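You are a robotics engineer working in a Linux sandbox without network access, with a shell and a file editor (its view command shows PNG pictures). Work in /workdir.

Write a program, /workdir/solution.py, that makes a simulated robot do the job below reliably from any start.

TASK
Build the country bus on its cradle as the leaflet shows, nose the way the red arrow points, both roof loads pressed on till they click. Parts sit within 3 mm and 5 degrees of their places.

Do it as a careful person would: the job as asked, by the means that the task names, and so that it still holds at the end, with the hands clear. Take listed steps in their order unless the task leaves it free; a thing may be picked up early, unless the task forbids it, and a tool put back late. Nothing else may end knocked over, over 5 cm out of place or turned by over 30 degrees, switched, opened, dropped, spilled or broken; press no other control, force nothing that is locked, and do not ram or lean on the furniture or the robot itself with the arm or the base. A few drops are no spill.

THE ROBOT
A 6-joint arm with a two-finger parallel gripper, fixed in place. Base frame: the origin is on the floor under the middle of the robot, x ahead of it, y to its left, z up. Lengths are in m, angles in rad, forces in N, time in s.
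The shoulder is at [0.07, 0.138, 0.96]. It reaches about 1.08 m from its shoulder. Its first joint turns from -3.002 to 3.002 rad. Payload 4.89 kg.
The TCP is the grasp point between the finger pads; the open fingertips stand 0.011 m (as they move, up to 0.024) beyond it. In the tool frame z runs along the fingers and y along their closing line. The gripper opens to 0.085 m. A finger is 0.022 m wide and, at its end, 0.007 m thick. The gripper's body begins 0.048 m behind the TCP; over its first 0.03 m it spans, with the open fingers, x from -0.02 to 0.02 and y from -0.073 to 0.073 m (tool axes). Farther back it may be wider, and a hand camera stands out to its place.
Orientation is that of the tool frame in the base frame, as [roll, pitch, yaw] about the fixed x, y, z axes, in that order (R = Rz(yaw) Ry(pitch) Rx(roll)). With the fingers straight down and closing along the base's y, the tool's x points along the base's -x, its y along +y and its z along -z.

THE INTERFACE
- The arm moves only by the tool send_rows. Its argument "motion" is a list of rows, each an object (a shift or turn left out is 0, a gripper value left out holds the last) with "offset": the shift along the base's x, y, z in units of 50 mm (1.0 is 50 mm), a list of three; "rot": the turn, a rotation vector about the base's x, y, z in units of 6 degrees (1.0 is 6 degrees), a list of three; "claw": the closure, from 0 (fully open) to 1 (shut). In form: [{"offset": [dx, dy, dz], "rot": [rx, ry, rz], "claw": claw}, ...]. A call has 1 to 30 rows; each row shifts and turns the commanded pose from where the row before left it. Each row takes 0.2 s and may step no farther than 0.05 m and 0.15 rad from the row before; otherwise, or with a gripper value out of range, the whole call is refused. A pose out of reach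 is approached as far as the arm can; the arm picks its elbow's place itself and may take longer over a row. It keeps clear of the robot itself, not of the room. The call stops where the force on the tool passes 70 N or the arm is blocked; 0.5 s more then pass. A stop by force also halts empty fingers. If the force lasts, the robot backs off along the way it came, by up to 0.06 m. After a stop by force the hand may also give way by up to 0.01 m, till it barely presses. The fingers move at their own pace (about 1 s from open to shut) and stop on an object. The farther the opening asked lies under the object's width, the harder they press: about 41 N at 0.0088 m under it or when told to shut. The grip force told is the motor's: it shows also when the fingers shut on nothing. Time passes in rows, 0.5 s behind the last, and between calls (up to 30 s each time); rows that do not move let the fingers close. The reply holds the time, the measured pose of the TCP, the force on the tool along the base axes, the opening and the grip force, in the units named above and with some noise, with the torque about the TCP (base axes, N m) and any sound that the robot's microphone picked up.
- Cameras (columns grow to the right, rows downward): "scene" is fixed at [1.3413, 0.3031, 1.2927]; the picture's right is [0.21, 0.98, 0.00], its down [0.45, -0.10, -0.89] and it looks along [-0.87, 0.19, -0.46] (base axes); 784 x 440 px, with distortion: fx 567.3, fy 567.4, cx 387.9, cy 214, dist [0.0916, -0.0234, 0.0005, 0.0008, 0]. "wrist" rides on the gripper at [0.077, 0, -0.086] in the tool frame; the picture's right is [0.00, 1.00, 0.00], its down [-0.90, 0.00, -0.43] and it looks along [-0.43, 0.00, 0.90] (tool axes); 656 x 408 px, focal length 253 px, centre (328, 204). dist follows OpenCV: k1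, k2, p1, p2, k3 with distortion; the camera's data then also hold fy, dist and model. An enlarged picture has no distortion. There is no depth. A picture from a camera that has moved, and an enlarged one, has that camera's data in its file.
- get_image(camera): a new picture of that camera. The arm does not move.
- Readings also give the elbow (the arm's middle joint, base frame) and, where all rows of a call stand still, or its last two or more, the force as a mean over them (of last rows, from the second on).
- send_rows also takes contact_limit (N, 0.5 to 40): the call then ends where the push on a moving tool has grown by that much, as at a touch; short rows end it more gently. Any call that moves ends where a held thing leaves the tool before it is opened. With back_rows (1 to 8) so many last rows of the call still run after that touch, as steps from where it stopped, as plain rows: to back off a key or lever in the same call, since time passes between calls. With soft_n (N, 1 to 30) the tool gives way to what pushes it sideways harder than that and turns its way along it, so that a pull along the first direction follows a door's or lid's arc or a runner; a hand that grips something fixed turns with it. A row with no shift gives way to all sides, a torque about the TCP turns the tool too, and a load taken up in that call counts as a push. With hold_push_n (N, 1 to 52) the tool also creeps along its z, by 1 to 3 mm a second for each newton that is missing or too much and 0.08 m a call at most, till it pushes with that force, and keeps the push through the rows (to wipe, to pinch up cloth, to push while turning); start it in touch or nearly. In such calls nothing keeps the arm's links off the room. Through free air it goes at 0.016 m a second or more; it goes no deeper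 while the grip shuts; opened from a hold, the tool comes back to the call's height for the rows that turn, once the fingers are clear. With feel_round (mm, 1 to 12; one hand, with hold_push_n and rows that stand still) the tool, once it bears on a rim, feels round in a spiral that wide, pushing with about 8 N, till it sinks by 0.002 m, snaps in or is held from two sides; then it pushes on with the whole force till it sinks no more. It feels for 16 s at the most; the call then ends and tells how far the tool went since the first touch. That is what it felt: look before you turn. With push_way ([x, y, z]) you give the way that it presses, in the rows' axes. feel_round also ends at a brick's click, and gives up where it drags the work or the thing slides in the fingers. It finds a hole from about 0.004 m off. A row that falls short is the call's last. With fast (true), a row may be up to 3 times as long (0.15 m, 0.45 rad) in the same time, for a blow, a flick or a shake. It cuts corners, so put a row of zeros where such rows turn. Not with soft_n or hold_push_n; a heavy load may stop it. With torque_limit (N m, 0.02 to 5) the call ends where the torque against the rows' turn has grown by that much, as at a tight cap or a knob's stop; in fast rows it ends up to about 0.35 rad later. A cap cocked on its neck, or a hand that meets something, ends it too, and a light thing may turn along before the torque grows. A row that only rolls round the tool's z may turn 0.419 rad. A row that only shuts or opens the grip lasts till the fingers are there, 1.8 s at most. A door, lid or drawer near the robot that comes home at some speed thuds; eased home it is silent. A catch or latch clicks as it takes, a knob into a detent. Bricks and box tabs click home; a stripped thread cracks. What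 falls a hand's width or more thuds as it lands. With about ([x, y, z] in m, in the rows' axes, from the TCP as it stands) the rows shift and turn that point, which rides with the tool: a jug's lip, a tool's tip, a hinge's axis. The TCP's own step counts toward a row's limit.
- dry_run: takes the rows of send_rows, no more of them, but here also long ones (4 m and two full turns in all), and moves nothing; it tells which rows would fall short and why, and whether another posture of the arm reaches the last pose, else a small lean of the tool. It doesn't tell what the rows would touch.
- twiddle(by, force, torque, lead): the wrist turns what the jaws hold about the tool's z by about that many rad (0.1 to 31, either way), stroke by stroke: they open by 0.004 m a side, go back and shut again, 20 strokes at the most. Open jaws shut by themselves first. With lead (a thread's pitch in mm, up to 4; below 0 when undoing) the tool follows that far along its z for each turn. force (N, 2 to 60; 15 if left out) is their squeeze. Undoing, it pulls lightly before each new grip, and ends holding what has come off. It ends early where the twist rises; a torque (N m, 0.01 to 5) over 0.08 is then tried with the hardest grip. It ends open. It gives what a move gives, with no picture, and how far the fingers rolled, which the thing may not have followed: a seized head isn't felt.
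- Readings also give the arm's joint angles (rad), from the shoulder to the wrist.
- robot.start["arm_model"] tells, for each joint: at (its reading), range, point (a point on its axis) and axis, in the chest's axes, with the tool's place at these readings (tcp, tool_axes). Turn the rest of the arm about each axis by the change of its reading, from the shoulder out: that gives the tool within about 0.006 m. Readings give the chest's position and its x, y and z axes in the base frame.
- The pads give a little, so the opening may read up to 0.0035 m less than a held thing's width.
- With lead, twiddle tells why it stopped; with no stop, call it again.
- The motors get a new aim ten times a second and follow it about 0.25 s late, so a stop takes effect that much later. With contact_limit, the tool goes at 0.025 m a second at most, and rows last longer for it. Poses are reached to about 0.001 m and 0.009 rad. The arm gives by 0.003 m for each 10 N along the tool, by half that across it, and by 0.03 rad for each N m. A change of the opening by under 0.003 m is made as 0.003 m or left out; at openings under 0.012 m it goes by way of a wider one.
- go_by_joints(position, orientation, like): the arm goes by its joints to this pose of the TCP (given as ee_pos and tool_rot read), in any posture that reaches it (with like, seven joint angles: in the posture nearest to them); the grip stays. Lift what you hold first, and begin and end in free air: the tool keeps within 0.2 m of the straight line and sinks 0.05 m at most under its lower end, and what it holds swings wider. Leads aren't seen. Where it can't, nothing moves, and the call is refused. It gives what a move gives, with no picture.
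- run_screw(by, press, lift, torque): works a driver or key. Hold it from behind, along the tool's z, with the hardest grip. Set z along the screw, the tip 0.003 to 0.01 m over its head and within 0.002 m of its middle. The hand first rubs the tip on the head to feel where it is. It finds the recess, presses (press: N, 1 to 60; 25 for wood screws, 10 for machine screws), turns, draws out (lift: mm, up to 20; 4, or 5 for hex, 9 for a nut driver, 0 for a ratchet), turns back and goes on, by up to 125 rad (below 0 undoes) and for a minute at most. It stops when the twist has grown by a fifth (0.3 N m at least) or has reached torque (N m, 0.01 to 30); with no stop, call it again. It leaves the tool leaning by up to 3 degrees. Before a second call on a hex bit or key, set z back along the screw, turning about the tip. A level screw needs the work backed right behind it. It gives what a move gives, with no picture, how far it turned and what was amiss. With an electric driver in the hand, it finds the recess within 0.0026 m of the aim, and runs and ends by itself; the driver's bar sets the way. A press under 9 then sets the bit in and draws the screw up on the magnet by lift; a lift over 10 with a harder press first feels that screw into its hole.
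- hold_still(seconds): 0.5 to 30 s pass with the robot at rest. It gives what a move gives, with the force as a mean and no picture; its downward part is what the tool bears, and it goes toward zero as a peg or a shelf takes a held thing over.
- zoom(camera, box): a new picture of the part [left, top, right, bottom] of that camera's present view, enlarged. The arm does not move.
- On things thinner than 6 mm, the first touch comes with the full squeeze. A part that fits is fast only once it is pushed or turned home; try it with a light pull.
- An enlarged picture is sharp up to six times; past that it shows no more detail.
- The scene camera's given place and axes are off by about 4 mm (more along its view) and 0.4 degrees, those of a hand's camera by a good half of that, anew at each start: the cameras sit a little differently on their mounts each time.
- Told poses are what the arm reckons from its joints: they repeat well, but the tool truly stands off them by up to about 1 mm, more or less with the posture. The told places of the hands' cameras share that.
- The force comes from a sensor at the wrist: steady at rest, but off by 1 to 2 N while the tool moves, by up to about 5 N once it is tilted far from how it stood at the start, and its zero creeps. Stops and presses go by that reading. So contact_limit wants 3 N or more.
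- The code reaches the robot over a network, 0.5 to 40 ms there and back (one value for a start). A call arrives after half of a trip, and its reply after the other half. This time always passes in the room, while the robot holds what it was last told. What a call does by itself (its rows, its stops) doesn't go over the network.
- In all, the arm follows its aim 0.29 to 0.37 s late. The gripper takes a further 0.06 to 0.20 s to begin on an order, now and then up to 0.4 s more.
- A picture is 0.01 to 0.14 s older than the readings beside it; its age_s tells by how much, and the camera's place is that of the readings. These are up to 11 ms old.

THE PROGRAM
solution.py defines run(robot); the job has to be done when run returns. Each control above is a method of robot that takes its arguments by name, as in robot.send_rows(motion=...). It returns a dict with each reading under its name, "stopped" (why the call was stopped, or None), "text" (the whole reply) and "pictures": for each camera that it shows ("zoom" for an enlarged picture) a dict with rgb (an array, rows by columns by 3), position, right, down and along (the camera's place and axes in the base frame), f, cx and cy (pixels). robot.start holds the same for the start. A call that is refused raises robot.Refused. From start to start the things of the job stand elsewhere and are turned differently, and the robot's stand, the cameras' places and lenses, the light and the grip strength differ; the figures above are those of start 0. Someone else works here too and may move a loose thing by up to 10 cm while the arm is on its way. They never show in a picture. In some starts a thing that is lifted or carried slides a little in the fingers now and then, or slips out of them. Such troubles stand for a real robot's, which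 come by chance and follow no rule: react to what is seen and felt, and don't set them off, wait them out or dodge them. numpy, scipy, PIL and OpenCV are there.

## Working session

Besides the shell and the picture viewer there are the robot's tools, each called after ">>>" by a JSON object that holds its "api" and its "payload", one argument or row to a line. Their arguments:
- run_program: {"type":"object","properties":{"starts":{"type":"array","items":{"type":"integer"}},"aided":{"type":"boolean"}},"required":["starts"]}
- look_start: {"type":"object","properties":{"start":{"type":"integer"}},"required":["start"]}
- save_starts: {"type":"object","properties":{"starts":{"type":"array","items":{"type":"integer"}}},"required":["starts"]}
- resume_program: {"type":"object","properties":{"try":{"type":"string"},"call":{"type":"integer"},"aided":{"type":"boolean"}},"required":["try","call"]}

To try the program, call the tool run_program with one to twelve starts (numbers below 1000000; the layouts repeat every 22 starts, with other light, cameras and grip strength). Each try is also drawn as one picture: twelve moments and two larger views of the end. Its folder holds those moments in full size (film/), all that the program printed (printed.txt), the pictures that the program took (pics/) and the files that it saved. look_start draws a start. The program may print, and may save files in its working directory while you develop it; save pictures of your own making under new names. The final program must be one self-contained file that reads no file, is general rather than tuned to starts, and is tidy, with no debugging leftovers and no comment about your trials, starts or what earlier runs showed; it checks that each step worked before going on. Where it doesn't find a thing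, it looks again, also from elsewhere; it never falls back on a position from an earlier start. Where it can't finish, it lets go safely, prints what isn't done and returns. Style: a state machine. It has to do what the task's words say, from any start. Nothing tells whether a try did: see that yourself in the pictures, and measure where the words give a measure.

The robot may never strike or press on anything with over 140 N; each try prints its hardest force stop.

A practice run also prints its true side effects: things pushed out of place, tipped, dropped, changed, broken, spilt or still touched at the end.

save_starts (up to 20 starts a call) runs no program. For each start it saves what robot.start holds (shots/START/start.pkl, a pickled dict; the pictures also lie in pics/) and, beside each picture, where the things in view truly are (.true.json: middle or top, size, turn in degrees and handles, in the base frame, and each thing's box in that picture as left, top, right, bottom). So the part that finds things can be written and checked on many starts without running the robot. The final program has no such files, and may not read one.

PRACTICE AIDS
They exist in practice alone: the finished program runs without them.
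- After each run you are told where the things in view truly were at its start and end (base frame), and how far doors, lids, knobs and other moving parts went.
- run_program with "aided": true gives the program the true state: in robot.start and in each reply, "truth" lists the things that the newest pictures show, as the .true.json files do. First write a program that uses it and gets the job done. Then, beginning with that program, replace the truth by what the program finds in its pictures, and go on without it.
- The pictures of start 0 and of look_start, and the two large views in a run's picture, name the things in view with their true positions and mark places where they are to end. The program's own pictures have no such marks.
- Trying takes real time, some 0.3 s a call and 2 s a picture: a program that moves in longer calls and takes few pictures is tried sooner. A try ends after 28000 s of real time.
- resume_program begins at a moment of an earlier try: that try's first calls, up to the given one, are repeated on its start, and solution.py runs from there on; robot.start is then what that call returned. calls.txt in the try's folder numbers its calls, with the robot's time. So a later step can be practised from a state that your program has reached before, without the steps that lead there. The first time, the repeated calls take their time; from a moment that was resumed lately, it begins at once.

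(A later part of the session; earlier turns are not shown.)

```bash
cd /workdir; cat src/30_vision.py src/35_finder.py src/37_stereo.py
```

```text
# ---------------------------------------------------------------- pictures and pose fitting

class Body:
    """A thing of some kind, or a bare shape, at a pose."""

    def __init__(self, kind, T):
        self.kind, self.model, self.T = kind, getattr(kind, "model", kind), T
        self.pictures = []

    def cloud(self):
        return apply(self.T, self.model.cloud)

    def middle(self):
        return apply(self.T, self.model.centre)


class Shot:
    """One standpoint of a camera. Its slip is how far it truly stands off its told place."""

    def __init__(self, mount=None, hand=()):
        self.mount = np.eye(4) if mount is None else mount
        self.hand = list(hand)
        self.slip = np.zeros(6)


class Picture:
    def __init__(self, data, shot):
        self.shot, self.f, self.centre = shot, data["f"], np.array([data["cx"], data["cy"]])
        self.rgb = np.ascontiguousarray(data["rgb"], np.uint8)
        if data.get("dist") is not None:
            K = np.array([[self.f, 0, data["cx"]], [0, data.get("fy", self.f), data["cy"]], [0, 0, 1]])
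            self.rgb = cv2.undistort(self.rgb, K, np.array(data["dist"], float))
        axes = Rotation.from_matrix(np.array([data["right"], data["down"], data["along"]]).T)
        self.told = pose(data["position"], axes.as_matrix())
        self.size = np.array(self.rgb.shape[1::-1])
        self.grey = table_grey(self.rgb)
        self._slopes = self._tints = None

    def camera(self):
        return nudged(self.told @ self.shot.mount, self.shot.slip)

    def project(self, points):
        """The points' pixels and depths."""
        q = apply(inverse(self.camera()), points)
        depth = np.maximum(q[..., 2], 1e-3)
        return q[..., :2] / depth[..., None] * self.f + self.centre, depth

    def rays(self, pixels):
        flat = (np.asarray(pixels, float) - self.centre) / self.f
        return np.concatenate([flat, np.ones_like(flat[..., :1])], -1) @ self.camera()[:3, :3].T

    def shows(self, pixels, margin=3):
        return ((pixels > margin) & (pixels < self.size - 1 - margin)).all(-1)

    def on_level(self, pixels, height):
        """Where the pixels' rays meet the level plane of that height."""
        eye, rays = self.camera()[:3, 3], self.rays(pixels)
        return eye + rays * (height - eye[2]) / np.minimum(rays[..., 2:], -1e-3)

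    def reduced(self, factor):
        """A coarser copy."""
        small = copy.copy(self)
        small.rgb = cv2.resize(self.rgb, None, fx=1 / factor, fy=1 / factor, interpolation=cv2.INTER_AREA)
        small.f, small.centre, small.size = self.f / factor, self.centre / factor, np.array(small.rgb.shape[1::-1])
        small._slopes = small._tints = None
        return small

    def slopes(self):
        """The colour gradients across and down, on a scale that lifts the dark tones."""
        if self._slopes is None:
            tone = cv2.GaussianBlur((self.rgb.astype(np.float32) / 255 + 0.02) ** 0.7, (0, 0), 0.9)
            self._slopes = [cv2.Scharr(tone, -1, dx, 1 - dx, scale=1 / 32) for dx in (1, 0)]
        return self._slopes

    def tints(self):
        """Hue, saturation and value, with the table's grey as white."""
        if self._tints is None:
            smooth = cv2.GaussianBlur(self.rgb.astype(np.float32), (0, 0), 0.8)
            self._tints = cv2.cvtColor(smooth / self.grey.astype(np.float32), cv2.COLOR_RGB2HSV)
        return self._tints

    def silhouette(self, body):
        mask = np.zeros(self.rgb.shape[:2], np.uint8)
        for solid in body.model.solids:
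            pixels, depth = self.project(apply(body.T, solid.corners))
            if depth.min() > 5 * MM:
                cv2.fillConvexPoly(mask, cv2.convexHull(np.floor(pixels).astype(np.int32)), 1)
        return mask


def table_grey(rgb):
    """The colour of the commonest grey in a picture, which is the table's."""
    pixels = rgb[::5, ::5].reshape(-1, 3).clip(1).astype(float)
    chroma = np.log(pixels) - np.log(pixels).mean(1, keepdims=True)
    usable, grey = (pixels.min(1) > 50) & (pixels.max(1) < 250), np.full(3, 128.0)
    for radius in (0.25, 0.15, 0.08, 0.05, 0.05):
        near = usable & (np.linalg.norm(chroma - np.log(grey) + np.log(grey).mean(), axis=1) < radius)
        if near.any():
            grey = np.median(pixels[near], 0)
    return grey


def sample(image, pixels):
    """The image's values at a 2-d array of pixel positions, given from the picture's corner."""
    return cv2.remap(image, (pixels - 0.5).astype(np.float32), None, cv2.INTER_LINEAR)


def in_sight(picture, points, bodies):
    """Which of the points are in the picture and hidden by none of the bodies."""
    eye = picture.camera()[:3, 3]
    seen = picture.shows(picture.project(points)[0])
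    for body in list(bodies) + picture.shot.hand:
        which = np.flatnonzero(seen)
        to = body.middle() - eye
        if len(which) and (to @ to - (unit(points[which] - eye) @ to) ** 2).min() < body.model.radius ** 2:
            seen[which] = ~hidden_by(body.model.solids, body.T, eye, points[which])
    return seen


def visible_edges(picture, body, others, most=None):
    """The body's edge samples in the picture: points, normals in the picture and rim flags."""
    eye = picture.camera()[:3, 3]
    points, tangents, rim = body.model.outline(apply(inverse(body.T), eye))
    points, tangents = apply(body.T, points), tangents @ body.T[:3, :3].T
    keep = np.abs((unit(points - eye) * tangents).sum(1)) < 0.95
    if most:
        keep &= np.arange(len(keep)) * 0.618034 % 1 < 2 * most / len(body.model.edge_rows)
    keep[keep] = in_sight(picture, points[keep], [body] + [b for b in others if b is not body])
    points, tangents = points[keep], tangents[keep]
    along = unit(picture.project(points + tangents * 0.1 * MM)[0] - picture.project(points)[0])
    return points, along[:, ::-1] * [-1, 1], rim[keep]


EDGE_CONTRAST = 0.012


class Match:
    """The edges that a picture shows near a body's own edges."""

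    def __init__(self, picture, body, others, reach):
        self.picture, self.body = picture, body
        self.points, normals, self.rim = visible_edges(picture, body, others)
        self.count = len(self.points)
        if not self.count:
            return
        pixels, depth = picture.project(self.points)
        self.pixel = depth / picture.f
        span = int(np.clip(reach / np.median(self.pixel), 3, 60)) + 1
        line = pixels[:, None] + normals[:, None] * np.arange(-span, span + 1)[:, None]
        side = normals[:, None, ::-1] * [-1.5, 1.5]
        gx, gy = (sum(sample(g, line + k * side) for k in (-1, 0, 1)) / 3 for g in picture.slopes())
        nx, ny = normals[:, 0, None, None], normals[:, 1, None, None]
        response = np.linalg.norm(gx * nx + gy * ny, axis=2) - 0.7 * np.linalg.norm(gy * nx - gx * ny, axis=2)
        before, here, after = response[:, :-2], response[:, 1:-1], response[:, 2:]
        peaks = np.where((here > before) & (here >= after), np.maximum(here, 0), 0)
        where = np.arange(1 - span, span) + 0.5 * (before - after) / np.minimum(before + after - 2 * here, -1e-9)
        best = np.argsort(-peaks, axis=1)[:, :5]
        height = np.take_along_axis(peaks, best, 1)
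        self.strength = height ** 2 / (height ** 2 + EDGE_CONTRAST ** 2)
        self.offsets = np.where(height > 0, np.take_along_axis(where, best, 1), 0) * self.pixel[:, None]
        flat = (pixels - picture.centre) / picture.f
        self.across = np.c_[normals, -(normals * flat).sum(1)] @ picture.camera()[:3, :3].T

    def jacobian(self, pivot):
        return np.c_[self.across, np.cross(self.points - pivot, self.across)]

    def pull(self, moved, blur):
        """For each sample, the offset of the edge that it belongs to and a weight."""
        blur = np.maximum(blur, 0.8 * self.pixel)[:, None]
        like = self.strength * np.exp(-0.5 * ((self.offsets - moved[:, None]) / blur) ** 2)
        total = like.sum(1) + 1e-12
        noise = np.hypot(0.6 * MM, 1.5 * self.pixel) * np.sqrt(2 * MM / self.body.model.step)
        return (like * self.offsets).sum(1) / total, total / (total + 0.15) / noise ** 2

    def found(self):
        """For each sample, how surely the picture has an edge right there."""
        close = np.abs(self.offsets) < np.maximum(0.5 * MM, 1.1 * self.pixel)[:, None]
        return (self.strength * close).max(1)


def leeway(shift, angle, R=None):
    """The information matrix of a pose that is known to these sigmas, in the axes R."""
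    axes = np.kron(np.eye(2), np.eye(3) if R is None else R[:3, :3])
    return axes @ np.diag(np.r_[np.broadcast_to(shift, 3), np.broadcast_to(angle, 3)] ** -2.0) @ axes.T


def fit(pictures, loose, fixed=(), others=(), reach=2 * MM, slip=None, mount=None):
    """Moves the loose bodies till their edges lie on those in the pictures.

    loose maps each body to the leeway of its present pose. The fixed bodies are matched but stay
    put; the others only hide things. With slip or mount (leeways) each shot's standpoint, or the
    camera's place on the hand, is fitted too.
    """
    shots = list(dict.fromkeys(picture.shot for picture in pictures))
    index = {item: 6 * k for k, item in enumerate(list(loose) + (shots if slip is not None else []))}
    size = 6 * len(index) + 6
    prior = np.zeros((size, size))
    for item, k in index.items():
        prior[k:k + 6, k:k + 6] = loose.get(item, slip)
    prior[-6:, -6:] = leeway(1e-7, 1e-7) if mount is None else mount
    scene = list(dict.fromkeys([*loose, *fixed, *others]))
    total = np.zeros(size)
    blurs = [reach]
    while blurs[-1] > 0.25 * MM:
        blurs.append(max(blurs[-1] * 0.5, 0.25 * MM))
    for blur in blurs:
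        terms = []
        for picture in pictures:
            camera = picture.camera()
            for body in [*loose, *fixed]:
                match = Match(picture, body, scene, 2.5 * blur + 0.5 * MM)
                if not match.count:
                    continue
                J = np.zeros((match.count, size))
                by_camera = -match.jacobian(camera[:3, 3])
                J[:, -6:] = by_camera @ np.kron(np.eye(2), camera[:3, :3])
                if body in index:
                    J[:, index[body]:index[body] + 6] = match.jacobian(body.T[:3, 3])
                if picture.shot in index:
                    J[:, index[picture.shot]:index[picture.shot] + 6] = by_camera
                terms.append((match, J))
        step = np.zeros(size)
        for share in (1.0, 1.0, 0.85, 0.85, 0.7, 0.7, 0.6, 0.6):
            H, g = prior.copy(), -prior @ total
            for match, J in terms:
                offset, weight = match.pull(J @ step, blur * share)
                H += J.T @ (J * weight[:, None])
                g += J.T @ (weight * offset)
            step = np.linalg.solve(H, g)
        total += step
        for item, k in index.items():
            if item in loose:
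                item.T = nudged(item.T, step[k:k + 6])
            else:
                item.slip = item.slip + step[k:k + 6]
        if mount is not None:
            shots[0].mount[:] = shots[0].mount @ nudged(np.eye(4), step[-6:])


def edge_support(pictures, body, others):
    """The share of the body's visible outline that the pictures bear out."""
    found, weights = [], []
    for picture in pictures:
        match = Match(picture, body, others, MM)
        if match.count:
            found.append(match.found())
            weights.append(np.where(match.rim, 1.0, 0.4))
    if not found:
        return 0.0
    weights = np.concatenate(weights)
    return float(np.concatenate(found) @ weights / weights.sum())


# ---------------------------------------------------------------- recognising things

# The spans of hue (degrees), saturation and value that each paint shows beside the table's grey.
PAINTS = {
    "red": ((-3, 10), (0.42, 1), (0.2, 9)),
    "orange": ((15, 22.5), (0.46, 1), (0.2, 9)),
    "wood": ((24.5, 32), (0.36, 0.8), (0.15, 9)),
    "tan": ((26, 37), (0.26, 0.54), (0.2, 9)),
    "yellow": ((33, 48), (0.44, 1), (0.2, 9)),
    "green": ((70, 150), (0.2, 0.7), (0.12, 9)),
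    "blue": ((214, 232), (0.28, 1), (0.12, 9)),
    "cream": ((28, 50), (0.09, 0.32), (0.6, 9)),
    "silver": (None, (-1, 0.13), (0.4, 9)),
    "table": (None, (-1, 0.04), (0.6, 1.2)),
}


def within(values, span, soft):
    return np.clip(1 + np.minimum(values - span[0], span[1] - values) / soft, 0, 1)


def likeness(tints, colour):
    """How well the pixels' tints fit a paint, from 0 to 1."""
    hue, saturation, value = np.moveaxis(tints, -1, 0)
    if colour == "any":
        return np.ones_like(value)
    if colour == "black":
        return within(value, (-1, 0.5), 0.25) * within(saturation * value, (-1, 0.08), 0.07)
    hues, saturations, values = PAINTS[colour]
    like = within(saturation, saturations, 0.02 + 0.2 * abs(saturations[0]) if hues else 0.06) * within(value, values, 0.15)
    return like * within((hue + 60) % 360 - 60, hues, 2.5 + 0.8 / np.maximum(value, 0.1)) if hues else like


def explained(picture, bodies):
    """How far each pixel is accounted for by the hand or by one of the bodies."""
    share, grow = np.zeros(picture.rgb.shape[:2], np.float32), np.ones((5, 5), np.uint8)
    for body in bodies:
        where = cv2.dilate(picture.silhouette(body), grow) > 0
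        if where.any():
            tints = picture.tints()[where]
            like = np.max([likeness(tints, colour) for colour in body.model.colours if colour != "any"], 0)
            share[where] = np.maximum(share[where], like)
    share = cv2.morphologyEx(share, cv2.MORPH_CLOSE, grow)
    for hand in picture.shot.hand:
        share[cv2.dilate(picture.silhouette(hand), grow) > 0] = 1
    return share


def leads(picture, kind, free, level):
    """Places over the level where the picture has an unexplained patch of the kind's colours."""
    tints, model, found = picture.tints(), kind.model, []
    level += 15 * MM
    pixel = 1.1 * (picture.camera()[2, 3] - level) / picture.f
    sigma = 0.5 * model.radius / pixel
    shrink = max(1, int(sigma / 4))
    for rank, colour in enumerate(kind.keys):
        like = likeness(tints, colour)
        if colour == "silver":
            value = (100 * tints[..., 2]).clip(0, 255).astype(np.uint8)
            like = like * within(np.abs(value - cv2.medianBlur(value, 21).astype(np.float32)), (30, 999), 18)
        small = cv2.resize((like * free).astype(np.float32), None, fx=1 / shrink, fy=1 / shrink, interpolation=cv2.INTER_AREA)
        density = cv2.GaussianBlur(small, (0, 0), sigma / shrink)
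        expected = model.area * (model.skin_colours == colour).mean() / 5 / (3 * np.pi * (sigma * pixel) ** 2)
        peaks = (density >= ndimage.maximum_filter(density, 2 * int(sigma / shrink) + 1)) & (density > 0.12 * expected)
        for v, u in np.argwhere(peaks):
            oddness = abs(np.log(density[v, u] / expected)) + rank
            found.append((oddness, picture.on_level(np.array([u + 0.5, v + 0.5]) * shrink, level)))
    return [place for oddness, place in sorted(found, key=lambda lead: lead[0]) if oddness < 2.5]


def facing_skin(picture, body, others, most):
    """Some of the body's skin points that the picture shows: points, colours and seen areas."""
    model = body.model
    facing = (unit(apply(inverse(body.T), picture.camera()[:3, 3]) - model.skin) * model.skin_normals).sum(1)
    which = np.flatnonzero(facing > 0.15)
    every = max(1.0, len(which) / most)
    which = which[np.argsort(which * 0.618034 % 1)[:most]]
    points = apply(body.T, model.skin[which])
    seen = in_sight(picture, points, [body] + [b for b in others if b is not body])
    return points[seen], model.skin_colours[which[seen]], facing[which[seen]] * every * (1.5 * model.step) ** 2


def colour_support(pictures, body, others):
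    """The area of the body that the pictures show in its colours, and the area that they ought to."""
    right = total = 0.0
    for picture in pictures:
        points, colours, areas = facing_skin(picture, body, others, 600)
        pixels = picture.project(points)[0].astype(int)
        tints = picture.tints()[pixels[:, 1], pixels[:, 0]]
        for colour in set(colours) - {"any"}:
            right += likeness(tints[colours == colour], colour) @ areas[colours == colour]
            total += areas[colours == colour].sum()
    return right, total


def quality(pictures, body, others):
    """How well the pictures bear the body out, from 0 to 1, by its edges and its colours."""
    right, total = colour_support(pictures, body, others)
    if total < body.model.area / 60:
        return 0.0
    return edge_support(pictures, body, others) * right / total


class Scanner:
    """Slides a kind's outline and colours over a coarse copy of a picture."""
    SLANTS, EDGE_WORTH = 8, 3 * MM

    def __init__(self, picture, kind, place, others):
        self.kind, self.pixel = kind, max(0.9 * MM, kind.model.radius / 60)
        fine = picture.project(place)[1] / picture.f
        self.picture = picture.reduced(max(1.0, self.pixel / fine))
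        self.pixel = max(self.pixel, fine)
        tints, free = self.picture.tints(), 1 - explained(self.picture, others)
        plain = likeness(tints, "table")
        layers = []
        for colour in kind.model.colours:
            like = likeness(tints, colour)
            layers.append(free * (like * (2 - plain) - 1) - 0.2 * (1 - free))
        gx, gy = self.picture.slopes()
        for angle in np.arange(self.SLANTS) * np.pi / self.SLANTS:
            c, s = np.cos(angle), np.sin(angle)
            response = np.maximum(np.linalg.norm(gx * c + gy * s, axis=2) - np.linalg.norm(gy * c - gx * s, axis=2), 0)
            layers.append(cv2.GaussianBlur(response ** 2 / (response ** 2 + 0.03 ** 2), (0, 0), 0.8) * 2 - 0.5)
        self.pad = int(kind.model.radius / self.pixel) + 30
        self.layers = np.pad(np.array(layers, np.float32), [(0, 0), (self.pad,) * 2, (self.pad,) * 2])

    def template(self, body):
        picture = self.picture
        points, colours, areas = facing_skin(picture, body, (), 130)
        edges, normals, rim = visible_edges(picture, body, (), 150)
        slants = np.round(np.arctan2(normals[:, 1], normals[:, 0]) / np.pi * self.SLANTS).astype(int) % self.SLANTS
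        length = max(1.0, len(body.model.edge_rows) / 2 / 150) * body.model.step
        return (picture.project(np.vstack([points, edges]))[0],
                np.r_[np.searchsorted(body.model.colours, colours), len(body.model.colours) + slants],
                np.r_[areas, np.where(rim, 1.0, 0.5) * length * self.EDGE_WORTH])

    def slide(self, T, reach, stride):
        """The best score of the pose within reach on its level, and the pose that has it."""
        body = Body(self.kind, T)
        pixels, layers, weights = self.template(body)
        steps = np.arange(-(reach / self.pixel // stride), reach / self.pixel // stride + 1).astype(int) * stride
        shifts = np.array(list(itertools.product(steps, steps)))
        _, height, width = self.layers.shape
        at = np.floor(pixels).astype(int) + self.pad
        spots = (layers * height * width + at @ [1, width])[:, None] + shifts @ [1, width]
        scores = weights @ self.layers.take(spots, mode="clip")
        middle = body.middle()
        there = self.picture.on_level(self.picture.project(middle)[0] + shifts[np.argmax(scores)], middle[2])
        return scores.max(), shifted(T, there - middle)

    def search(self, poses, reach, step, keep=4):
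        """The best few distinct poses near the given ones, which are a step of yaw apart."""
        stride = 2 if reach < 14 * self.pixel else 3
        best = []
        for _, T in sorted((self.slide(T, reach, stride) for T in poses), key=lambda item: -item[0]):
            if all(apart(self.kind, T, other)[1] > 2.5 * step for other in best):
                best.append(T)
            if len(best) == 2 * keep:
                break
        finer = [max((self.slide(spun(self.kind, T, share * step), 3.1 * self.pixel, 1)
                      for share in (-0.5, -0.25, 0, 0.25, 0.5)), key=lambda item: item[0]) for T in best]
        return sorted(finer, key=lambda item: -item[0])[:keep]


def spun(kind, T, angle):
    """The pose turned about the upright through the thing's middle."""
    middle = apply(T, kind.model.centre)
    return pose(middle) @ pose(R=turn(Z * angle)) @ pose(-middle) @ T


def apart(kind, A, B):
    """The distance and the angle between two poses of a thing, its symmetries aside."""
    A = kind.twin_near(A, B)
    return norm(apply(A, kind.model.centre) - apply(B, kind.model.centre)), norm(difference(A, B)[3:])


def resting_poses(kind, place, level, step):
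    """The kind in each of its rests and at each step of yaw, with its middle over the place."""
    for rest in kind.rests:
        middle = apply(rest, kind.model.centre) * [1, 1, 0]
        T = shifted(rest, np.r_[place[:2], level] - middle)
        for angle in np.arange(0, 2 * np.pi - 1e-6, step):
            if angle and apart(kind, spun(kind, T, angle), T)[1] < 0.4 * step:
                break
            yield spun(kind, T, angle)


ON_LEVEL = leeway([4 * MM, 4 * MM, 0.4 * MM], [0.5 * DEG, 0.5 * DEG, 8 * DEG])


def recognise(picture, kind, place, levels, others):
    """Likely bodies of the kind that rest on one of the levels near the place, the best first."""
    step = (15 if kind.model.radius < 60 * MM else 7.5) * DEG
    scanner = Scanner(picture, kind, place, others)
    pixel = picture.project(place)[0]
    poses = [T for level in levels for T in resting_poses(kind, picture.on_level(pixel, level + 15 * MM), level, step)]
    found = scanner.search(poses, 8 * MM + 0.4 * kind.model.radius, step)
    bodies = [Body(kind, T) for score, T in found if score > max(0.0, 0.7 * found[0][0])]
    for body in bodies:
        fit([picture], {body: ON_LEVEL}, others=others, reach=2 * scanner.pixel)
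        body.pictures, body.quality = [picture], quality([picture], body, others)
    return sorted(bodies, key=lambda body: -body.quality)


# ---------------------------------------------------------------- depth from two pictures

def stereo_points(left, right, level):
    """Points on what stands above the level, from two pictures taken side by side at one height."""
    eye, base = left.camera()[:3, 3], right.camera()[:3, 3] - left.camera()[:3, 3]
    cell, size = 2 * MM, np.array([900, 700])
    ahead = unit(base * [1, 1, 0])
    middle = left.on_level(left.centre, level)
    grid = np.dstack(np.meshgrid(*[(np.arange(n) - n / 2) * cell for n in size])) @ [ahead, np.cross(Z, ahead)] + middle
    views, usable = [], []
    for picture in (left, right):
        pixels = picture.project(grid)[0]
        views.append(sample(picture.rgb, pixels))
        usable.append(sample(1 - explained(picture, ()), pixels) > 0.99)
    matcher = cv2.StereoSGBM_create(minDisparity=-16, numDisparities=80, blockSize=5, P1=300, P2=2400, disp12MaxDiff=1,
                                    uniquenessRatio=15, speckleWindowSize=40, speckleRange=1)
    shift = matcher.compute(*views).astype(np.float32) / 16
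    rows, columns = np.indices(shift.shape, np.float32)
    partner = np.dstack([columns - shift, rows]) + 0.5
    smooth = [cv2.GaussianBlur(view.astype(np.float32), (0, 0), 0.8) for view in views]
    contrast = cv2.blur(np.abs(cv2.Sobel(smooth[0], cv2.CV_32F, 1, 0, scale=1 / 8)).max(2), (5, 5))
    mismatch = cv2.blur(np.abs(smooth[0] - sample(smooth[1], partner)).max(2), (5, 5))
    sure = cv2.erode((usable[0] & (sample(usable[1].astype(np.uint8), partner) > 0)).astype(np.uint8), np.ones((7, 7))) > 0
    sure &= (shift > 0.3) & (contrast > 5) & (mismatch < 4 + 0.45 * contrast)
    share = norm(base) / (norm(base) + shift[sure] * cell)
    return eye + (grid[sure] - eye) * share[:, None]
```

```bash
cd /workdir; cat src/40_arm.py src/50_planner.py src/60_world.py
```

```text
# ---------------------------------------------------------------- the arm

DOWN = np.diag([-1.0, 1.0, -1.0])
ROW_SHIFT, ROW_TURN, MOST_ROWS = 50 * MM, 6 * DEG, 30


class Trouble(Exception):
    """A step did not go as it should; the job may try it again."""


class Chain:
    """The arm's kinematics in its elbow-up posture, from the model in the first readings."""

    def __init__(self, start):
        model, chest = start["arm_model"], pose(start["chest position"], np.array(start["chest axes"]).T)
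        real = [k for k, axis in enumerate(model["axis"]) if any(axis)]
        points = apply(chest, np.array(model["point"])[real])
        axes = np.array(model["axis"])[real] @ chest[:3, :3].T
        tool = pose(apply(chest, np.array(model["tcp"])), chest[:3, :3] @ np.array(model["tool_axes"]).T)
        wrist = points[4] + axes[4] * ((points[5] - points[4]) @ axes[4])
        self.base, self.ranges = points[0], np.array(model["range"])[real]
        self.side, self.elbow_side = (wrist - self.base) @ axes[1], (points[2] - self.base) @ axes[1]
        self.upper, self.fore = (norm(np.cross(points[k + 1] - points[k], axes[1])) for k in (1, 2))
        self.wrist, self.flange = norm(wrist - points[4]), (tool[:3, 3] - wrist) @ tool[:3, 2]

    def solve(self, T):
        """For tool poses: the joint angles, their least distance from trouble, and the links' ends."""
        x, z = T[..., :3, 0], T[..., :3, 2]
        wrist = T[..., :3, 3] - self.flange * z
        away = np.maximum(np.linalg.norm((wrist - self.base)[..., :2], axis=-1), self.side)
        swing = np.arctan2(wrist[..., 1] - self.base[1], wrist[..., 0] - self.base[0]) - np.arcsin(self.side / away)
        out = np.stack([np.cos(swing), np.sin(swing), 0 * swing], -1)
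        side = np.cross(Z, out)
        link = unit(np.cross(z, side))
        knuckle = wrist - self.wrist * link
        ahead, above = ((knuckle - self.base) * out).sum(-1), (knuckle - self.base)[..., 2]
        cosine = (ahead ** 2 + above ** 2 - self.upper ** 2 - self.fore ** 2) / (2 * self.upper * self.fore)
        bend = np.arccos(np.clip(cosine, -1, 1))
        lean = np.arctan2(ahead, above) - np.arctan2(self.fore * np.sin(bend), self.upper + self.fore * np.cos(bend))
        joints = np.stack([swing, lean, bend, lean + bend + np.arctan2(link[..., 2], (link * out).sum(-1)),
                           np.arccos(np.clip((z * side).sum(-1), -1, 1)),
                           np.arctan2((np.cross(x, link) * z).sum(-1), -(link * x).sum(-1))], -1)
        slack = np.minimum(joints - self.ranges[:, 0], self.ranges[:, 1] - joints).min(-1)
        slack = np.minimum.reduce([slack, bend - 0.15, np.sin(joints[..., 4]) - 0.35, 4 * (away - 2 * self.side)])
        elbow = self.base + self.upper * (np.sin(lean)[..., None] * out + np.cos(lean)[..., None] * Z)
        links = np.stack([elbow + self.elbow_side * side, knuckle + (self.elbow_side - self.side) * side,
                          knuckle, wrist, wrist + 0.07 * z], -2)
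        return joints, slack, links

    def reaches(self, T):
        return self.solve(T)[1] > 0.04

    def arc(self, A, B):
        """Poses from A to B round the robot's base, turning the way that the last joint allows."""
        def polar(T):
            at, tilt = T[:3, 3] - self.base, align(-Z, T[:3, 2])
            R = tilt.T @ T[:3, :3] @ DOWN
            return np.r_[np.hypot(*at[:2]), np.arctan2(at[1], at[0]), at[2], np.arctan2(R[1, 0], R[0, 0]), rotvec(tilt)]

        def cartesian(v):
            at = self.base + [v[0] * np.cos(v[1]), v[0] * np.sin(v[1]), v[2]]
            return pose(at, turn(v[4:]) @ turn(Z * v[3]) @ DOWN)

        start, change = polar(A), polar(B) - polar(A)
        turned = np.diff(self.solve(np.array([A, B]))[0], axis=0)[0]
        change[3] += 2 * np.pi * np.round((turned[0] - turned[5] - change[3]) / (2 * np.pi))
        count = int(max(norm(change[:3]) / 0.03, norm(change[3:]) / 0.12)) + 1
        return [cartesian(start + change * (k + 1) / count) for k in range(count)]


def rows_through(start, path, pace, most_turn=0.13):
    """Rows that lead from the start through the path's poses, each at most pace long."""
    rows = []
    for here, there in zip([start] + list(path), path):
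        delta = difference(there, here)
        count = int(max(norm(delta[:3]) / pace, norm(delta[3:]) / most_turn) - 1e-6) + 1
        row = {"offset": (delta[:3] / count / ROW_SHIFT).tolist()}
        if norm(delta[3:]) > 1e-5:
            row["rot"] = (delta[3:] / count / ROW_TURN).tolist()
        rows += [row] * count
    return rows


class Arm:
    """The robot's controls, with the readings of the latest reply."""

    def __init__(self, robot):
        self.robot, self.chain = robot, Chain(robot.start)
        self.mount = np.eye(4)
        self.read(robot.start)

    def read(self, reply):
        self.T = pose(reply["ee_pos"], Rotation.from_euler("xyz", reply["tool_rot"]).as_matrix())
        self.opening = reply["grip_width"]
        self.force = np.array(reply.get("mean force", reply["ft_force"]))
        self.text, self.stopped = reply["text"], reply["stopped"]

    def send(self, rows, **options):
        """Runs the rows; tells whether they all ran."""
        for first in range(0, len(rows), MOST_ROWS):
            self.read(self.robot.send_rows(motion=rows[first:first + MOST_ROWS], **options))
            if self.stopped:
                return False
        return True

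    def follow(self, path, pace=0.045, opening=None, **options):
        """Moves through the poses and comes to rest; tells whether nothing stopped it."""
        rows = rows_through(self.T, path, pace) + [{}, {}]
        if opening is not None:
            rows[0] = dict(rows[0], claw=self.claw(opening))
        return self.send(rows, **options)

    def go(self, path, **options):
        """Like follow, for a path that has to be free and in reach."""
        if not self.follow(path, **options):
            raise Trouble(f"the arm stopped: {self.stopped}")
        if norm(difference(path[-1], self.T) * [1, 1, 1, 0.1, 0.1, 0.1]) > 5 * MM:
            raise Trouble("the arm fell short")

    def falls_short(self, path):
        """Whether the robot itself says that it can't follow the path."""
        reply = self.robot.dry_run(motion=rows_through(self.T, path, np.inf, np.inf))
        return "would fall short" in reply

    @staticmethod
    def claw(opening):
        return float(np.clip(1 - opening / FULL_OPENING, 0, 1))

    def set_opening(self, opening):
        self.send([{"claw": self.claw(opening)}, {}])

    def shot(self):
        return Shot(self.mount, [Body(HandShape.at(self.opening), self.T)])

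    def picture(self, shot, camera="wrist"):
        return Picture(self.robot.get_image(camera=camera)["pictures"][camera], shot)


# ---------------------------------------------------------------- keeping clear

AMPLE = 20 * MM
LINK_RADIUS = 62 * MM


class Obstacles:
    """The table's level and points on all that stands on it, each with a margin to keep from it."""

    def __init__(self, chain, table, points, margins):
        self.chain, self.table = chain, table
        self.points, self.margins = points.astype(np.float32), margins.astype(np.float32)
        self.tree = cKDTree(points)

    def near(self, place, radius):
        keep = np.linalg.norm((self.points - place)[:, :2], axis=1) < radius
        return Obstacles(self.chain, self.table, self.points[keep], self.margins[keep])

    def gap(self, T, opening, load=None):
        """The room round the arm, the hand and a solid that it holds, up to what is ample."""
        hand, links = HandShape.at(opening), self.chain.solve(T)[2]
        corners = hand.corners if load is None else np.vstack([hand.corners, load.corners])
        bones = np.linspace(links[:-1], links[1:], 9).reshape(-1, 3)
        room = min(AMPLE, (corners @ T[2, :3]).min() + T[2, 3] - self.table - 1.5 * MM,
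                   min(bones[:, 2].min() - self.table, self.tree.query(bones, distance_upper_bound=0.1)[0].min()) - LINK_RADIUS)
        if room < 0:
            return room
        local = (self.points - T[:3, 3].astype(np.float32)) @ T[:3, :3].astype(np.float32)
        close = np.flatnonzero(inside(local, corners.min(0), corners.max(0)))
        local, margins = local[close], self.margins[close]
        folded = np.c_[local[:, 0], np.abs(local[:, 1]), local[:, 2]]
        for solid, points in [(solid, folded) for solid in hand.half] + ([(load, local)] if load else []):
            which = np.flatnonzero(inside(points, solid.low, solid.high))
            if len(which):
                room = min(room, (solid.depth(points[which]) - margins[which]).min())
        return room

    def blocks_view(self, eye, target, spare):
        """Whether something stands on the line of sight, up to the spare distance from its end."""
        line = np.linspace(eye, target + unit(eye - target) * spare, 40)
        return self.tree.query(line, distance_upper_bound=0.01)[0].min() < 6 * MM


def inside(points, low, high):
    """Which of the points are within the ample distance of the box."""
    result = np.ones(len(points), bool)
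    for k in (2, 0, 1):
        result &= np.abs(points[:, k] - (low[k] + high[k]) / 2) < (high[k] - low[k]) / 2 + AMPLE + 5 * MM
    return result


def transit(obstacles, start, end, opening, load=None, floor=0.0):
    """The lowest clear path that rises from the start, swings over and comes down on the end."""
    chain = obstacles.chain

    def pulled_in(T):
        inward = unit((chain.base - T[:3, 3]) * [1, 1, 0])
        tries = np.array([shifted(T, inward * k * 3 * MM) for k in range(50)])
        return tries[np.argmax(chain.reaches(tries))]

    for height in max(floor, min(start[2, 3], end[2, 3])) + np.array([0, 15, 30, 45, 60, 80, 100, 130, 170, 220, 300]) * MM:
        ends = [shifted(T, Z * max(0.0, height - T[2, 3])) for T in (start, end)]
        path = [pulled_in(T) for T in [ends[0]] + chain.arc(*ends)]
        if chain.reaches(np.array(path)).all() and all(obstacles.gap(T, opening, load) > 10 * MM for T in path):
            return path + [end]
    raise Trouble("there is no clear way for the arm")


SIGHT = turn(-Y * 10 * DEG) @ Z


def viewpoint(obstacles, now, target, distance, wanted, opening, size=0.0):
    """A clear tool pose from which the camera sees the target, near one of the wanted directions."""
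    options = []
    for yaw, lean, share in itertools.product(range(0, 360, 15), (-35, -20, -10, 0, 10, 20, 30, 40), (1, 1.25, 1.6)):
        R = turn(Z * yaw * DEG) @ turn(-Y * lean * DEG) @ DOWN
        cost = np.arccos((np.array(wanted) @ R @ SIGHT).max().clip(-1, 1)) * 4 + abs(lean) / 60 + 2 * (share - 1)
        options.append((cost, pose(target - R @ (SIGHT * distance * share + LENS[:3, 3]), R)))
    costs, poses = (np.array(column) for column in zip(*options))
    joints, slack, _ = obstacles.chain.solve(poses)
    costs += 0.3 * np.abs(joints[:, 5] - obstacles.chain.solve(now)[0][5]) + 2 * np.maximum(0.3 - slack, 0)
    for k in np.argsort(costs):
        T = poses[k]
        if slack[k] > 0.1 and obstacles.gap(T, opening) > 15 * MM \
                and not obstacles.blocks_view(apply(T, LENS[:3, 3]), target, size):
            return T
    raise Trouble("there is no clear place to look from")


# ---------------------------------------------------------------- choosing grips

class Grips:
    """Tool poses in a thing's own frame, with the width that each takes and a cost."""
    known = {}

    def __init__(self, kind, poses, widths, costs):
        self.kind, self.poses, self.widths = kind, np.array(poses), np.array(widths)
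        self.costs, self.spares = np.array(costs, np.float32), {}

    @classmethod
    def of(cls, kind):
        if kind not in cls.known:
            cls.known[kind] = cls(kind, *zip(*(grip for site in kind.sites for grip in cls._at_site(kind, site))))
        return cls.known[kind]

    @staticmethod
    def _at_site(kind, site):
        at, width, y = np.array(site.at) * MM, site.width * MM, site.axis
        grid = np.array(list(itertools.product(np.arange(-39, 40, 2) * MM, repeat=2))) @ [np.roll(y, 1), np.roll(y, 2)]
        solid = [kind.model.colour_at(at + grid + s * y * (width / 2 - 0.8 * MM)) != "" for s in (-1, 1)]
        face, rows = grid[solid[0] & solid[1]], []
        for angle in range(0, 360, 10):
            z = turn(y * angle * DEG) @ np.roll(y, 1)
            x = np.cross(y, z)
            for bite, side in itertools.product((10, 7, 4) if site.curved else (10, 7, 4, 2, -1), (0, -4, 4, -8, 8)):
                area = 4 * np.sum((np.abs(face @ x / MM - side) < 11) & (np.abs(face @ z / MM - bite + 18) < 18))
                tcp = at + x * side * MM + z * (bite * MM - tip_reach(width))
                rows += [(pose(tcp, np.array([s * x, s * y, z]).T), area, abs(side) / 20 + (10 - bite) / 30) for s in (-1, 1)]
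        best = min(250, max(area for _, area, _ in rows))
        return [(T, width, site.cost + cost + 2 * max(0, 1 - area / best) ** 2)
                for T, area, cost in rows if area > 0.25 * best]

    def openings(self, grip):
        """The openings, widest first, with which the hand gets round the thing for that grip."""
        if grip not in self.spares:
            width, local = self.widths[grip], apply(inverse(self.poses[grip]), self.kind.model.cloud)
            local[:, 1] = np.abs(local[:, 1])

            def clear(opening):
                return all(solid.depth(local[inside(local, solid.low, solid.high)]).min(initial=1) > 0.7 * MM
                           for solid in HandShape.at(opening).half)

            spares = (14 * MM, 9 * MM, 5 * MM) if clear(width + 3 * MM) else ()
            self.spares[grip] = [max(width + s, 14 * MM) for s in spares if clear(width + s)]
            if not self.spares[grip]:
                self.costs[grip] = np.inf
        return self.spares[grip]


class Stance:
    """A pose in which a thing is taken or left, and the cost of each grip of it there.

    The costs begin as bounds from reach and lean alone; settle adds the check for room.
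    """

    def __init__(self, grips, T, obstacles, standoff=np.zeros(3), cost=0.0):
        self.grips, self.T, self.obstacles, self.standoff, self.cost = grips, T, obstacles, standoff, cost
        self.frames, self.opening = T @ grips.kind.twins, {}
        x, y, z = (self.frames[:, 2, :3] @ grips.poses[:, :3, k].T for k in range(3))
        height = self.frames[:, 2, :] @ grips.poses[:, :, 3].T - obstacles.table
        tips = height + z * tip_reach(grips.widths) - 11 * MM * np.abs(x) - (grips.widths / 2 + 9 * MM) * np.abs(y)
        housing = height - 72 * MM * z + np.minimum(112 * MM * x, -54 * MM * x)
        twin, grip = np.nonzero((z < -0.15) & (np.abs(y) < 0.7) & (tips > 1.5 * MM) & (housing > 5 * MM))
        tools = self.frames[twin] @ grips.poses[grip]
        lifted = tools + pose(standoff + Z * 40 * MM) - np.eye(4)
        slack = np.minimum(obstacles.chain.solve(tools)[1], obstacles.chain.solve(lifted)[1])
        lean = np.arccos(-z[twin, grip].clip(-1, 1))
        self.costs = np.full(z.shape, np.inf, np.float32)
        self.costs[twin, grip] = np.where(
            slack > 0.06, 0.5 * (lean / (30 * DEG)) ** 2 + 6 * y[twin, grip] ** 2 + 3 * np.maximum(0.3 - slack, 0), np.inf)
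        self.best = self.costs.min(0)

    def tool(self, grip):
        """The tool's pose and opening for the grip."""
        twin = int(np.argmin(self.costs[:, grip]))
        return self.frames[twin] @ self.grips.poses[grip], self.opening[twin, grip]

    def settle(self, grip):
        """Checks the grip's cheapest way for room; tells whether that had been done before."""
        twin = int(np.argmin(self.costs[:, grip]))
        if (twin, grip) in self.opening:
            return True
        T, width, penalty = self.frames[twin] @ self.grips.poses[grip], self.grips.widths[grip], np.inf
        self.opening[twin, grip] = None
        room = self.obstacles.gap(T, width) if self.grips.openings(grip) else -1
        if room > 0 and self.standoff[:2].any():
            room = min(room, self.obstacles.gap(shifted(T, self.standoff), width))
        for opening in self.grips.openings(grip) if room > 0 else ():
            least = min(room, self.obstacles.gap(T, opening))
            cost = 1.0 * max(0, 1 - least / (5 * MM)) ** 2 + 0.6 * max(0, 1 - (opening - width) / (14 * MM))
            if least > 0 and cost < penalty and all(
                    self.obstacles.gap(shifted(T, Z * rise * MM), opening) > 0 for rise in (15, 40, 80)):
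                penalty, self.opening[twin, grip] = cost, opening
        self.costs[twin, grip] += penalty
        self.best[grip] = self.costs[:, grip].min()
        return False


REGRASP_COST = 5.0


def cheapest_route(grips, start, stops, goal):
    """The cost of the cheapest way from start to goal by the stops, and its (stance, grip, stance) legs."""
    onward, via = [grips.costs + goal.best], [None]
    table = np.array([stop.best for stop in stops])
    for _ in range(2 if stops else 0):
        via.append((table + onward[-1]).min(1) + [REGRASP_COST + stop.cost for stop in stops])
        onward.append(grips.costs + (table + via[-1][:, None].astype(np.float32)).min(0))
    totals = np.array(onward) + start.best
    hops, grip = np.unravel_index(np.argmin(totals), totals.shape)
    cost, legs = totals[hops, grip], []
    for left in range(hops, 0, -1):
        stop = stops[int(np.argmin(table[:, grip] + via[left]))]
        legs.append((start, int(grip), stop))
        start, grip = stop, np.argmin(stop.best + onward[left - 1])
    return cost, legs + [(start, int(grip), goal)]


def best_route(grips, start, stops, goal, tries):
    """The cheapest route that has room all along, as its cost and its first leg."""
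    for _ in range(tries):
        cost, legs = cheapest_route(grips, start, stops, goal)
        if not np.isfinite(cost):
            break
        if all([stance.settle(grip) for here, grip, there in legs for stance in (here, there)]):
            return cost, legs[0]
    return np.inf, None


# ---------------------------------------------------------------- what is known of the table

WORK_AREA = np.array([0.58, 0.40])


class World:
    """The table, the bodies that have been recognised on it, and the clutter that has not."""

    def __init__(self, chain):
        self.chain, self.cradle, self.bodies = chain, None, []
        self.relief, self.ground = np.zeros((0, 3)), np.zeros((0, 3))
        self.headroom, self._clutter = 0.29, None

    @property
    def table(self):
        return self.cradle.T[2, 3]

    def add(self, body):
        self.bodies.append(body)
        self.account_for(body.cloud())

    def account_for(self, cloud):
        """Notes that a known thing has stood there, so that its place is table and not clutter."""
        self.ground = np.vstack([self.ground, cloud[::7]])
        self._clutter = None

    def add_relief(self, points):
        local = apply(inverse(self.cradle.T), points)
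        self.relief = np.vstack([self.relief, points[(local[:, 2] > 12 * MM) & (np.abs(local[:, :2]) < 0.8).all(1)]])
        self._clutter = None

    def clutter(self):
        """Columns of points under the relief that no known thing accounts for."""
        if self._clutter is None:
            strange = cKDTree(self.ground[:, :2]).query(self.relief[:, :2], distance_upper_bound=0.02)[0] > 18 * MM
            local = apply(inverse(self.cradle.T), self.relief[strange])
            self._clutter = apply(self.cradle.T, columns(local))
        return self._clutter

    def obstacles(self, without=(), snug=()):
        """All but the given bodies; the snug ones have been measured well and get a small margin."""
        clouds = [(body.cloud(), 0.8 * MM if body in snug else 2 * MM) for body in self.bodies if body not in without]
        clouds.append((self.clutter(), 5 * MM))
        return Obstacles(self.chain, self.table + self.headroom, np.vstack([cloud for cloud, _ in clouds]),
                         np.concatenate([np.full(len(cloud), margin) for cloud, margin in clouds]))

    def in_work_area(self, place):
        return (np.abs(apply(inverse(self.cradle.T), place)[:2]) < WORK_AREA).all()

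    def levels(self, place, radius):
        """The heights of the table and of the upward faces near the place."""
        heights = [self.table]
        for body in self.bodies:
            skin = apply(body.T, body.model.skin[body.model.skin_normals @ body.T[2, :3] > 0.95])
            near = skin[np.linalg.norm((skin - place)[:, :2], axis=1) < radius, 2]
            for height in np.sort(near):
                if np.sum(np.abs(near - height) < MM) > 5 and np.abs(np.array(heights) - height).min() > 4 * MM:
                    heights.append(height)
        return heights

    def free_spots(self, body, count):
        """Places on the table, in easy reach, with room for the body and the hand."""
        outline = ConvexHull(self.ground[:, :2]).equations
        low, high = self.ground.min(0), self.ground.max(0)
        spots = np.array(list(itertools.product(np.arange(low[0], high[0], 0.015), np.arange(low[1], high[1], 0.015))))
        within_table = -(spots @ outline[:, :2].T + outline[:, 2]).max(1)
        room = cKDTree(self.obstacles([body]).points[:, :2]).query(spots)[0] - body.model.radius
        away = np.linalg.norm(spots - self.chain.base[:2], axis=1)
        merit = (np.minimum(room, 0.09) + 0.3 * np.minimum(within_table - body.model.radius, 0.02)
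                 - 0.5 * np.maximum(np.abs(away - 0.6) - 0.1, 0) - 0.05 * np.linalg.norm(spots - body.middle()[:2], axis=1))
        merit[(room < -0.3 * body.model.radius) | (within_table < 0.5 * body.model.radius)] = -np.inf
        chosen = []
        while len(chosen) < count and np.isfinite(merit.max()):
            chosen.append(spots[np.argmax(merit)])
            merit[np.linalg.norm(spots - chosen[-1], axis=1) < 0.08] = -np.inf
        return chosen


def columns(points):
    """Fills the space under the points. A tall thing is taken to be as tall all along its length."""
    cell, half = 8 * MM, 101
    top, index = np.zeros((2 * half, 2 * half), np.float32), np.floor(points[:, :2] / cell).astype(int) + half
    voxels, counts = np.unique(np.c_[index, np.round(points[:, 2] / cell)].astype(int), axis=0, return_counts=True)
    np.maximum.at(top, tuple(voxels[counts >= 4, :2].T), voxels[counts >= 4, 2] * cell)
    labels, _ = ndimage.label(ndimage.binary_dilation(top > 0))
    top[np.bincount(labels[top > 0], minlength=labels.max() + 1)[labels] < 6] = 0
    top = ndimage.grey_closing(top, 5)
    labels, count = ndimage.label(ndimage.binary_dilation(top > 0.09, iterations=2))
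    everywhere = np.argwhere(top >= 0)
    for label in range(1, count + 1):
        cells = np.argwhere((labels == label) & (top > 0.09))
        if len(cells) > 60:
            axes = np.linalg.svd(cells - cells.mean(0), full_matrices=False)[2].T
            along, across = (cells @ axes).T
            u, v = (everywhere @ axes).T
            covered = (u > along.min() - 1) & (u < along.max() + 1) & (v > across.min()) & (v < across.max())
            profile = [top[tuple(cells[np.abs(across - place) < 1].T)].max(initial=0) for place in v[covered]]
            np.maximum.at(top, tuple(everywhere[covered].T), profile)
    cells = np.argwhere(top > 0)
    heights = top[tuple(cells.T)]
    return np.vstack([np.c_[(cells + 0.5 - half) * cell, heights - drop][heights > drop] for drop in np.arange(0, 0.4, 0.025)])
```

```bash
cd /workdir; cat tmp/lib.py tmp/emu.py tmp/t3.py tmp/c1.py tmp/show.py build.sh
```

```text
import glob,sys,os,pickle,json,time
os.chdir('/workdir'); sys.path.insert(0,'/workdir/tmp')
for _f in sorted(glob.glob('/workdir/src/[0-9]*.py')): exec(compile(open(_f).read(),_f,'exec'))
np.set_printoptions(precision=3,suppress=True,linewidth=200)
NAMES={'bus chassis':CHASSIS,'wheel set':WHEEL_SET,'bus bumper':BUMPER,'bus bonnet':BONNET,'bus body':BODY,'bus bench':BENCH,'windscreen panel':WINDSCREEN,'tail board':TAIL_BOARD,'spare wheel':SPARE_WHEEL,'bus roof':ROOF,'toy milk churn':CHURN,'toy coffee sack':SACK}
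exec(open('/workdir/tmp/lib.py').read())
from show import sheet
RUNS=sorted(glob.glob('runs/01[12]_start*'))
G=pickle.load(open('tmp/gt.pkl','rb')); K={k.name:k for k in KIT+[RACK,CRADLE]}
def load(run):
    D=pickle.load(open(run+'/x.pkl','rb')); mount=G[run][0].copy(); shots=[]
    for d in D[1:]:
        s=Shot(mount,[Body(HandShape.at(d['opening']),d['T'])]); s.T=d['T']; s.wide=Picture(d['wide'],s); s.raw=d['wide']; s.big=None
        if d['tiles']:
            t=[]
            for b,p in d['tiles']:
                w=d['wide']['rgb'][int(b[1]):int(b[3]),int(b[0]):int(b[2])]
                t.append((p['rgb']*(w.reshape(-1,3).mean(0)/p['rgb'].reshape(-1,3).mean(0))).clip(0,255).astype(np.uint8))
            s.big=np.vstack([np.hstack(t[:3]),np.hstack(t[3:])])
        shots.append(s)
    return D,shots,[Body(K[n],T) for n,T in G[run][1]]
def ezoom(s,place,half):
    px,z=s.wide.project(place); h=max(half*s.wide.f/z,34)*3; w=h*1.3
    l,t=int(max(0,px[0]*3-w)),int(max(0,px[1]*3-h)); r,b=int(min(1968,px[0]*3+w)),int(min(816,px[1]*3+h))
    p=Picture(dict(s.raw,rgb=s.big[t:b,l:r],f=760.,cx=984.-l,cy=612.-t),s); p.grey=s.wide.grey; return p
def overlay(pic,bodies,others=(),flip=False):
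    im=(255*(pic.rgb[:,:,::-1]/255.)**0.75).astype(np.uint8).copy()
    for b in bodies:
        m=Match(pic,b,others,MM)
        if not m.count: continue
        for u,f in zip(pic.project(m.points)[0]-0.5,m.found()): cv2.circle(im,tuple(int(round(a*8)) for a in u),7,(0,255,0) if f>0.4 else (0,0,255),-1,cv2.LINE_AA,3)
    return im[::-1,::-1].copy() if flip else im
exec(open('/workdir/tmp/emu.py').read())
import collections
ch=Chain(pickle.load(open('shots/0/start.pkl','rb')))
FP=collections.defaultdict(list); TP=collections.defaultdict(list); bad=[]; ims=[]; WS={}
for run in RUNS[int(sys.argv[1])::int(sys.argv[2])]:
    D,shots,B=load(run); W=World(ch); W.cradle=B[-1]; W.add(B[-1]); t0=time.time(); nz=0
    for a,b in zip(shots[::2],shots[1::2]): W.add_relief(stereo_points(a.wide,b.wide,0.74))
    for s in shots[1::2]:
        free=1-explained(s.wide,W.bodies)
        for k in [RACK]+KIT:
            n=0
            for p in leads(s.wide,k,free,0.74):
                px=s.wide.project(p)[0]; r=k.model.radius*s.wide.f/s.wide.project(p)[1]
                if not W.in_work_area(p) or not(60+r<px[0]<596-r and 0.5*r<px[1]<240): continue
                n+=1
                if n>6: break
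                z=ezoom(s,p,k.model.radius*1.4+12*MM); nz+=1
                r=recognise(z,k,p,W.levels(p,15*MM),W.bodies)
                if not r: continue
                e=min((apart(k,r[0].T,b.T) for b in B if b.kind is k),key=lambda e:e[0])
                if e[0]<12*MM:
                    TP[k.name].append((r[0].quality,n))
                    if e[0]>4*MM or e[1]>8*DEG: print(run,k.name,'pose err',round(e[0]*1e3),round(e[1]/DEG),round(r[0].quality,2))
                    if r[0].quality>.5 and not any(norm(r[0].middle()-b.middle())<.01 for b in W.bodies): W.add(r[0]); free=1-explained(s.wide,W.bodies)
                else:
                    FP[k.name].append(r[0].quality)
                    if r[0].quality>.42: im=overlay(z,[r[0]]); cv2.putText(im,f'{k.name} {r[0].quality:.2f}',(2,14),0,.5,(0,255,255)); bad.append(im)
    print(run,'zooms',nz,'t',round(time.time()-t0),'missing',[k.name for k in [RACK]+KIT if sum(b.kind is k for b in W.bodies)!=k.count],flush=True)
    t0=time.time(); P=apply(inverse(B[-1].T),W.clutter()); print(len(P),time.time()-t0); P=P[np.argsort(P[:,2])]
    im=np.full((440,760,3),255,np.uint8)
    for q in apply(inverse(B[-1].T),W.ground): cv2.circle(im,(int(q[0]*500+420),int(250-q[1]*500)),1,(190,190,190),-1)
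    for q,c in zip(P,cv2.applyColorMap((P[:,2]/.3*255).clip(0,255).astype(np.uint8)[None],cv2.COLORMAP_TURBO)[0]): cv2.circle(im,(int(q[0]*500+420),int(250-q[1]*500)),2,c.tolist(),-1)
    ims.append(im); WS[run]=W.relief
for k in [RACK]+KIT: print(f'{k.name:12} TP',np.percentile([q for q,n in TP[k.name]],[0,20,50]),'rank',max(n for q,n in TP[k.name]),'FP',len(FP[k.name]),np.sort(FP[k.name])[::-1][:5])
if bad: sheet(bad[:24],f'tmp/b{sys.argv[1]}.png',6,260)
cv2.imwrite(f'tmp/a{sys.argv[1]}.png',np.vstack([np.hstack(ims[i:i+2]) for i in range(0,len(ims)-1,2)]))
def run(robot):
    print=lambda *a:None
    import pickle,time
    arm=Arm(robot); ch=arm.chain
    print(ch.__dict__, ch.solve(arm.T), robot.start['joint angles'])
    T=robot.start['truth']; ws=[t for t in T if t['name']=='windscreen panel'][0]
    R=turn(Z*ws['yaw']*DEG); c=np.array(ws['centre'])+R@[-.195,.01,0]; c[2]=0.74
    out=[dict(tag='start',pics=robot.start['pictures'],truth=T)]
    r=robot.dry_run(motion=[{'offset':[0,1,0]}]); print({k:v for k,v in r.items() if k!='truth'})
    arm.go([shifted(arm.T,Z*(1.08-arm.T[2,3]))])
    for k,(x,y) in enumerate([(.36,-.16),(.03,-.16),(-.3,-.16),(-.3,.14),(.03,.14),(.36,.14)]):
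        target=c+R@[x,y,0]; best=None
        for yaw in np.arange(0,360,15)*DEG:
            for lean in np.arange(-10,41,5)*DEG:
                Rt=R@turn(Z*(np.pi/2+yaw))@turn(-Y*lean)@DOWN
                ray=Rt@turn(-Y*10*DEG)@Z
                eye=target-ray*(0.416/-ray[2]); Tt=pose(eye-Rt@LENS[:3,3],Rt)
                b=Rt[:,1]*0.035+unit(Rt[:,0]*[1,1,0])*0.02
                cost=abs(lean+5*DEG)*3+abs((yaw+np.pi)%(2*np.pi)-np.pi)
                if ch.reaches(np.array([shifted(Tt,b/2),shifted(Tt,-b/2)])).all() and (best is None or cost<best[0]): best=(cost,Tt,b,yaw,lean)
        _,Tt,b,yaw,lean=best; print(k,yaw/DEG,lean/DEG,Tt[:3,3])
        for j in (0,1):
            t0=time.time()
            arm.go(ch.arc(arm.T,shifted(Tt,-b/2)) if j==0 else [shifted(arm.T,b)])
            print('  q',np.round(ch.solve(arm.T)[0],3),arm.text.split('joint angles')[1].split('\n')[0],round(time.time()-t0,1))
            r=robot.get_image(camera='wrist'); d=dict(tag=(k,j),wide=r['pictures']['wrist'],truth=r.get('truth'),T=arm.T,opening=arm.opening,tiles=[])
            if j==1:
                for v in (0,1):
                    for u in (0,1,2):
                        box=[u*656/3,v*136,(u+1)*656/3,(v+1)*136]
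                        d['tiles'].append((box,robot.zoom(camera='wrist',box=box)['pictures']['zoom']))
            out.append(d)
    pickle.dump(out,open('x.pkl','wb'))
import pickle,sys,cv2,numpy as np
def sheet(ims,out,cols=3,w=520):
    ims=[cv2.resize(i,(w,int(w*408/656)),interpolation=cv2.INTER_AREA) for i in ims]
    while len(ims)%cols: ims.append(np.zeros_like(ims[0]))
    cv2.imwrite(out,np.vstack([np.hstack(ims[i:i+cols]) for i in range(0,len(ims),cols)]))
if __name__=='__main__':
    S=pickle.load(open(sys.argv[1]+'/x.pkl','rb'))
    ims=[]
    for k,p in enumerate(S):
        if any(n in p['tag'][0] for n in sys.argv[2].split(',')):
            im=(255*(p['rgb'][:,:,::-1]/255.)**0.75).astype(np.uint8).copy(); cv2.putText(im,str(k),(5,25),0,0.9,(0,255,255),2); ims.append(im)
    sheet(ims[:int(sys.argv[3])],'tmp/a.png')
#!/bin/bash
# usage: build.sh [extra.py]  -> solution.py from src/*.py (+ an extra dev file)
cd /workdir
cat src/[0-9]*.py > solution.py
if [ -n "$1" ]; then printf '\n\n' >> solution.py; cat "$1" >> solution.py; fi
python3 -m py_compile solution.py && wc -l solution.py
```

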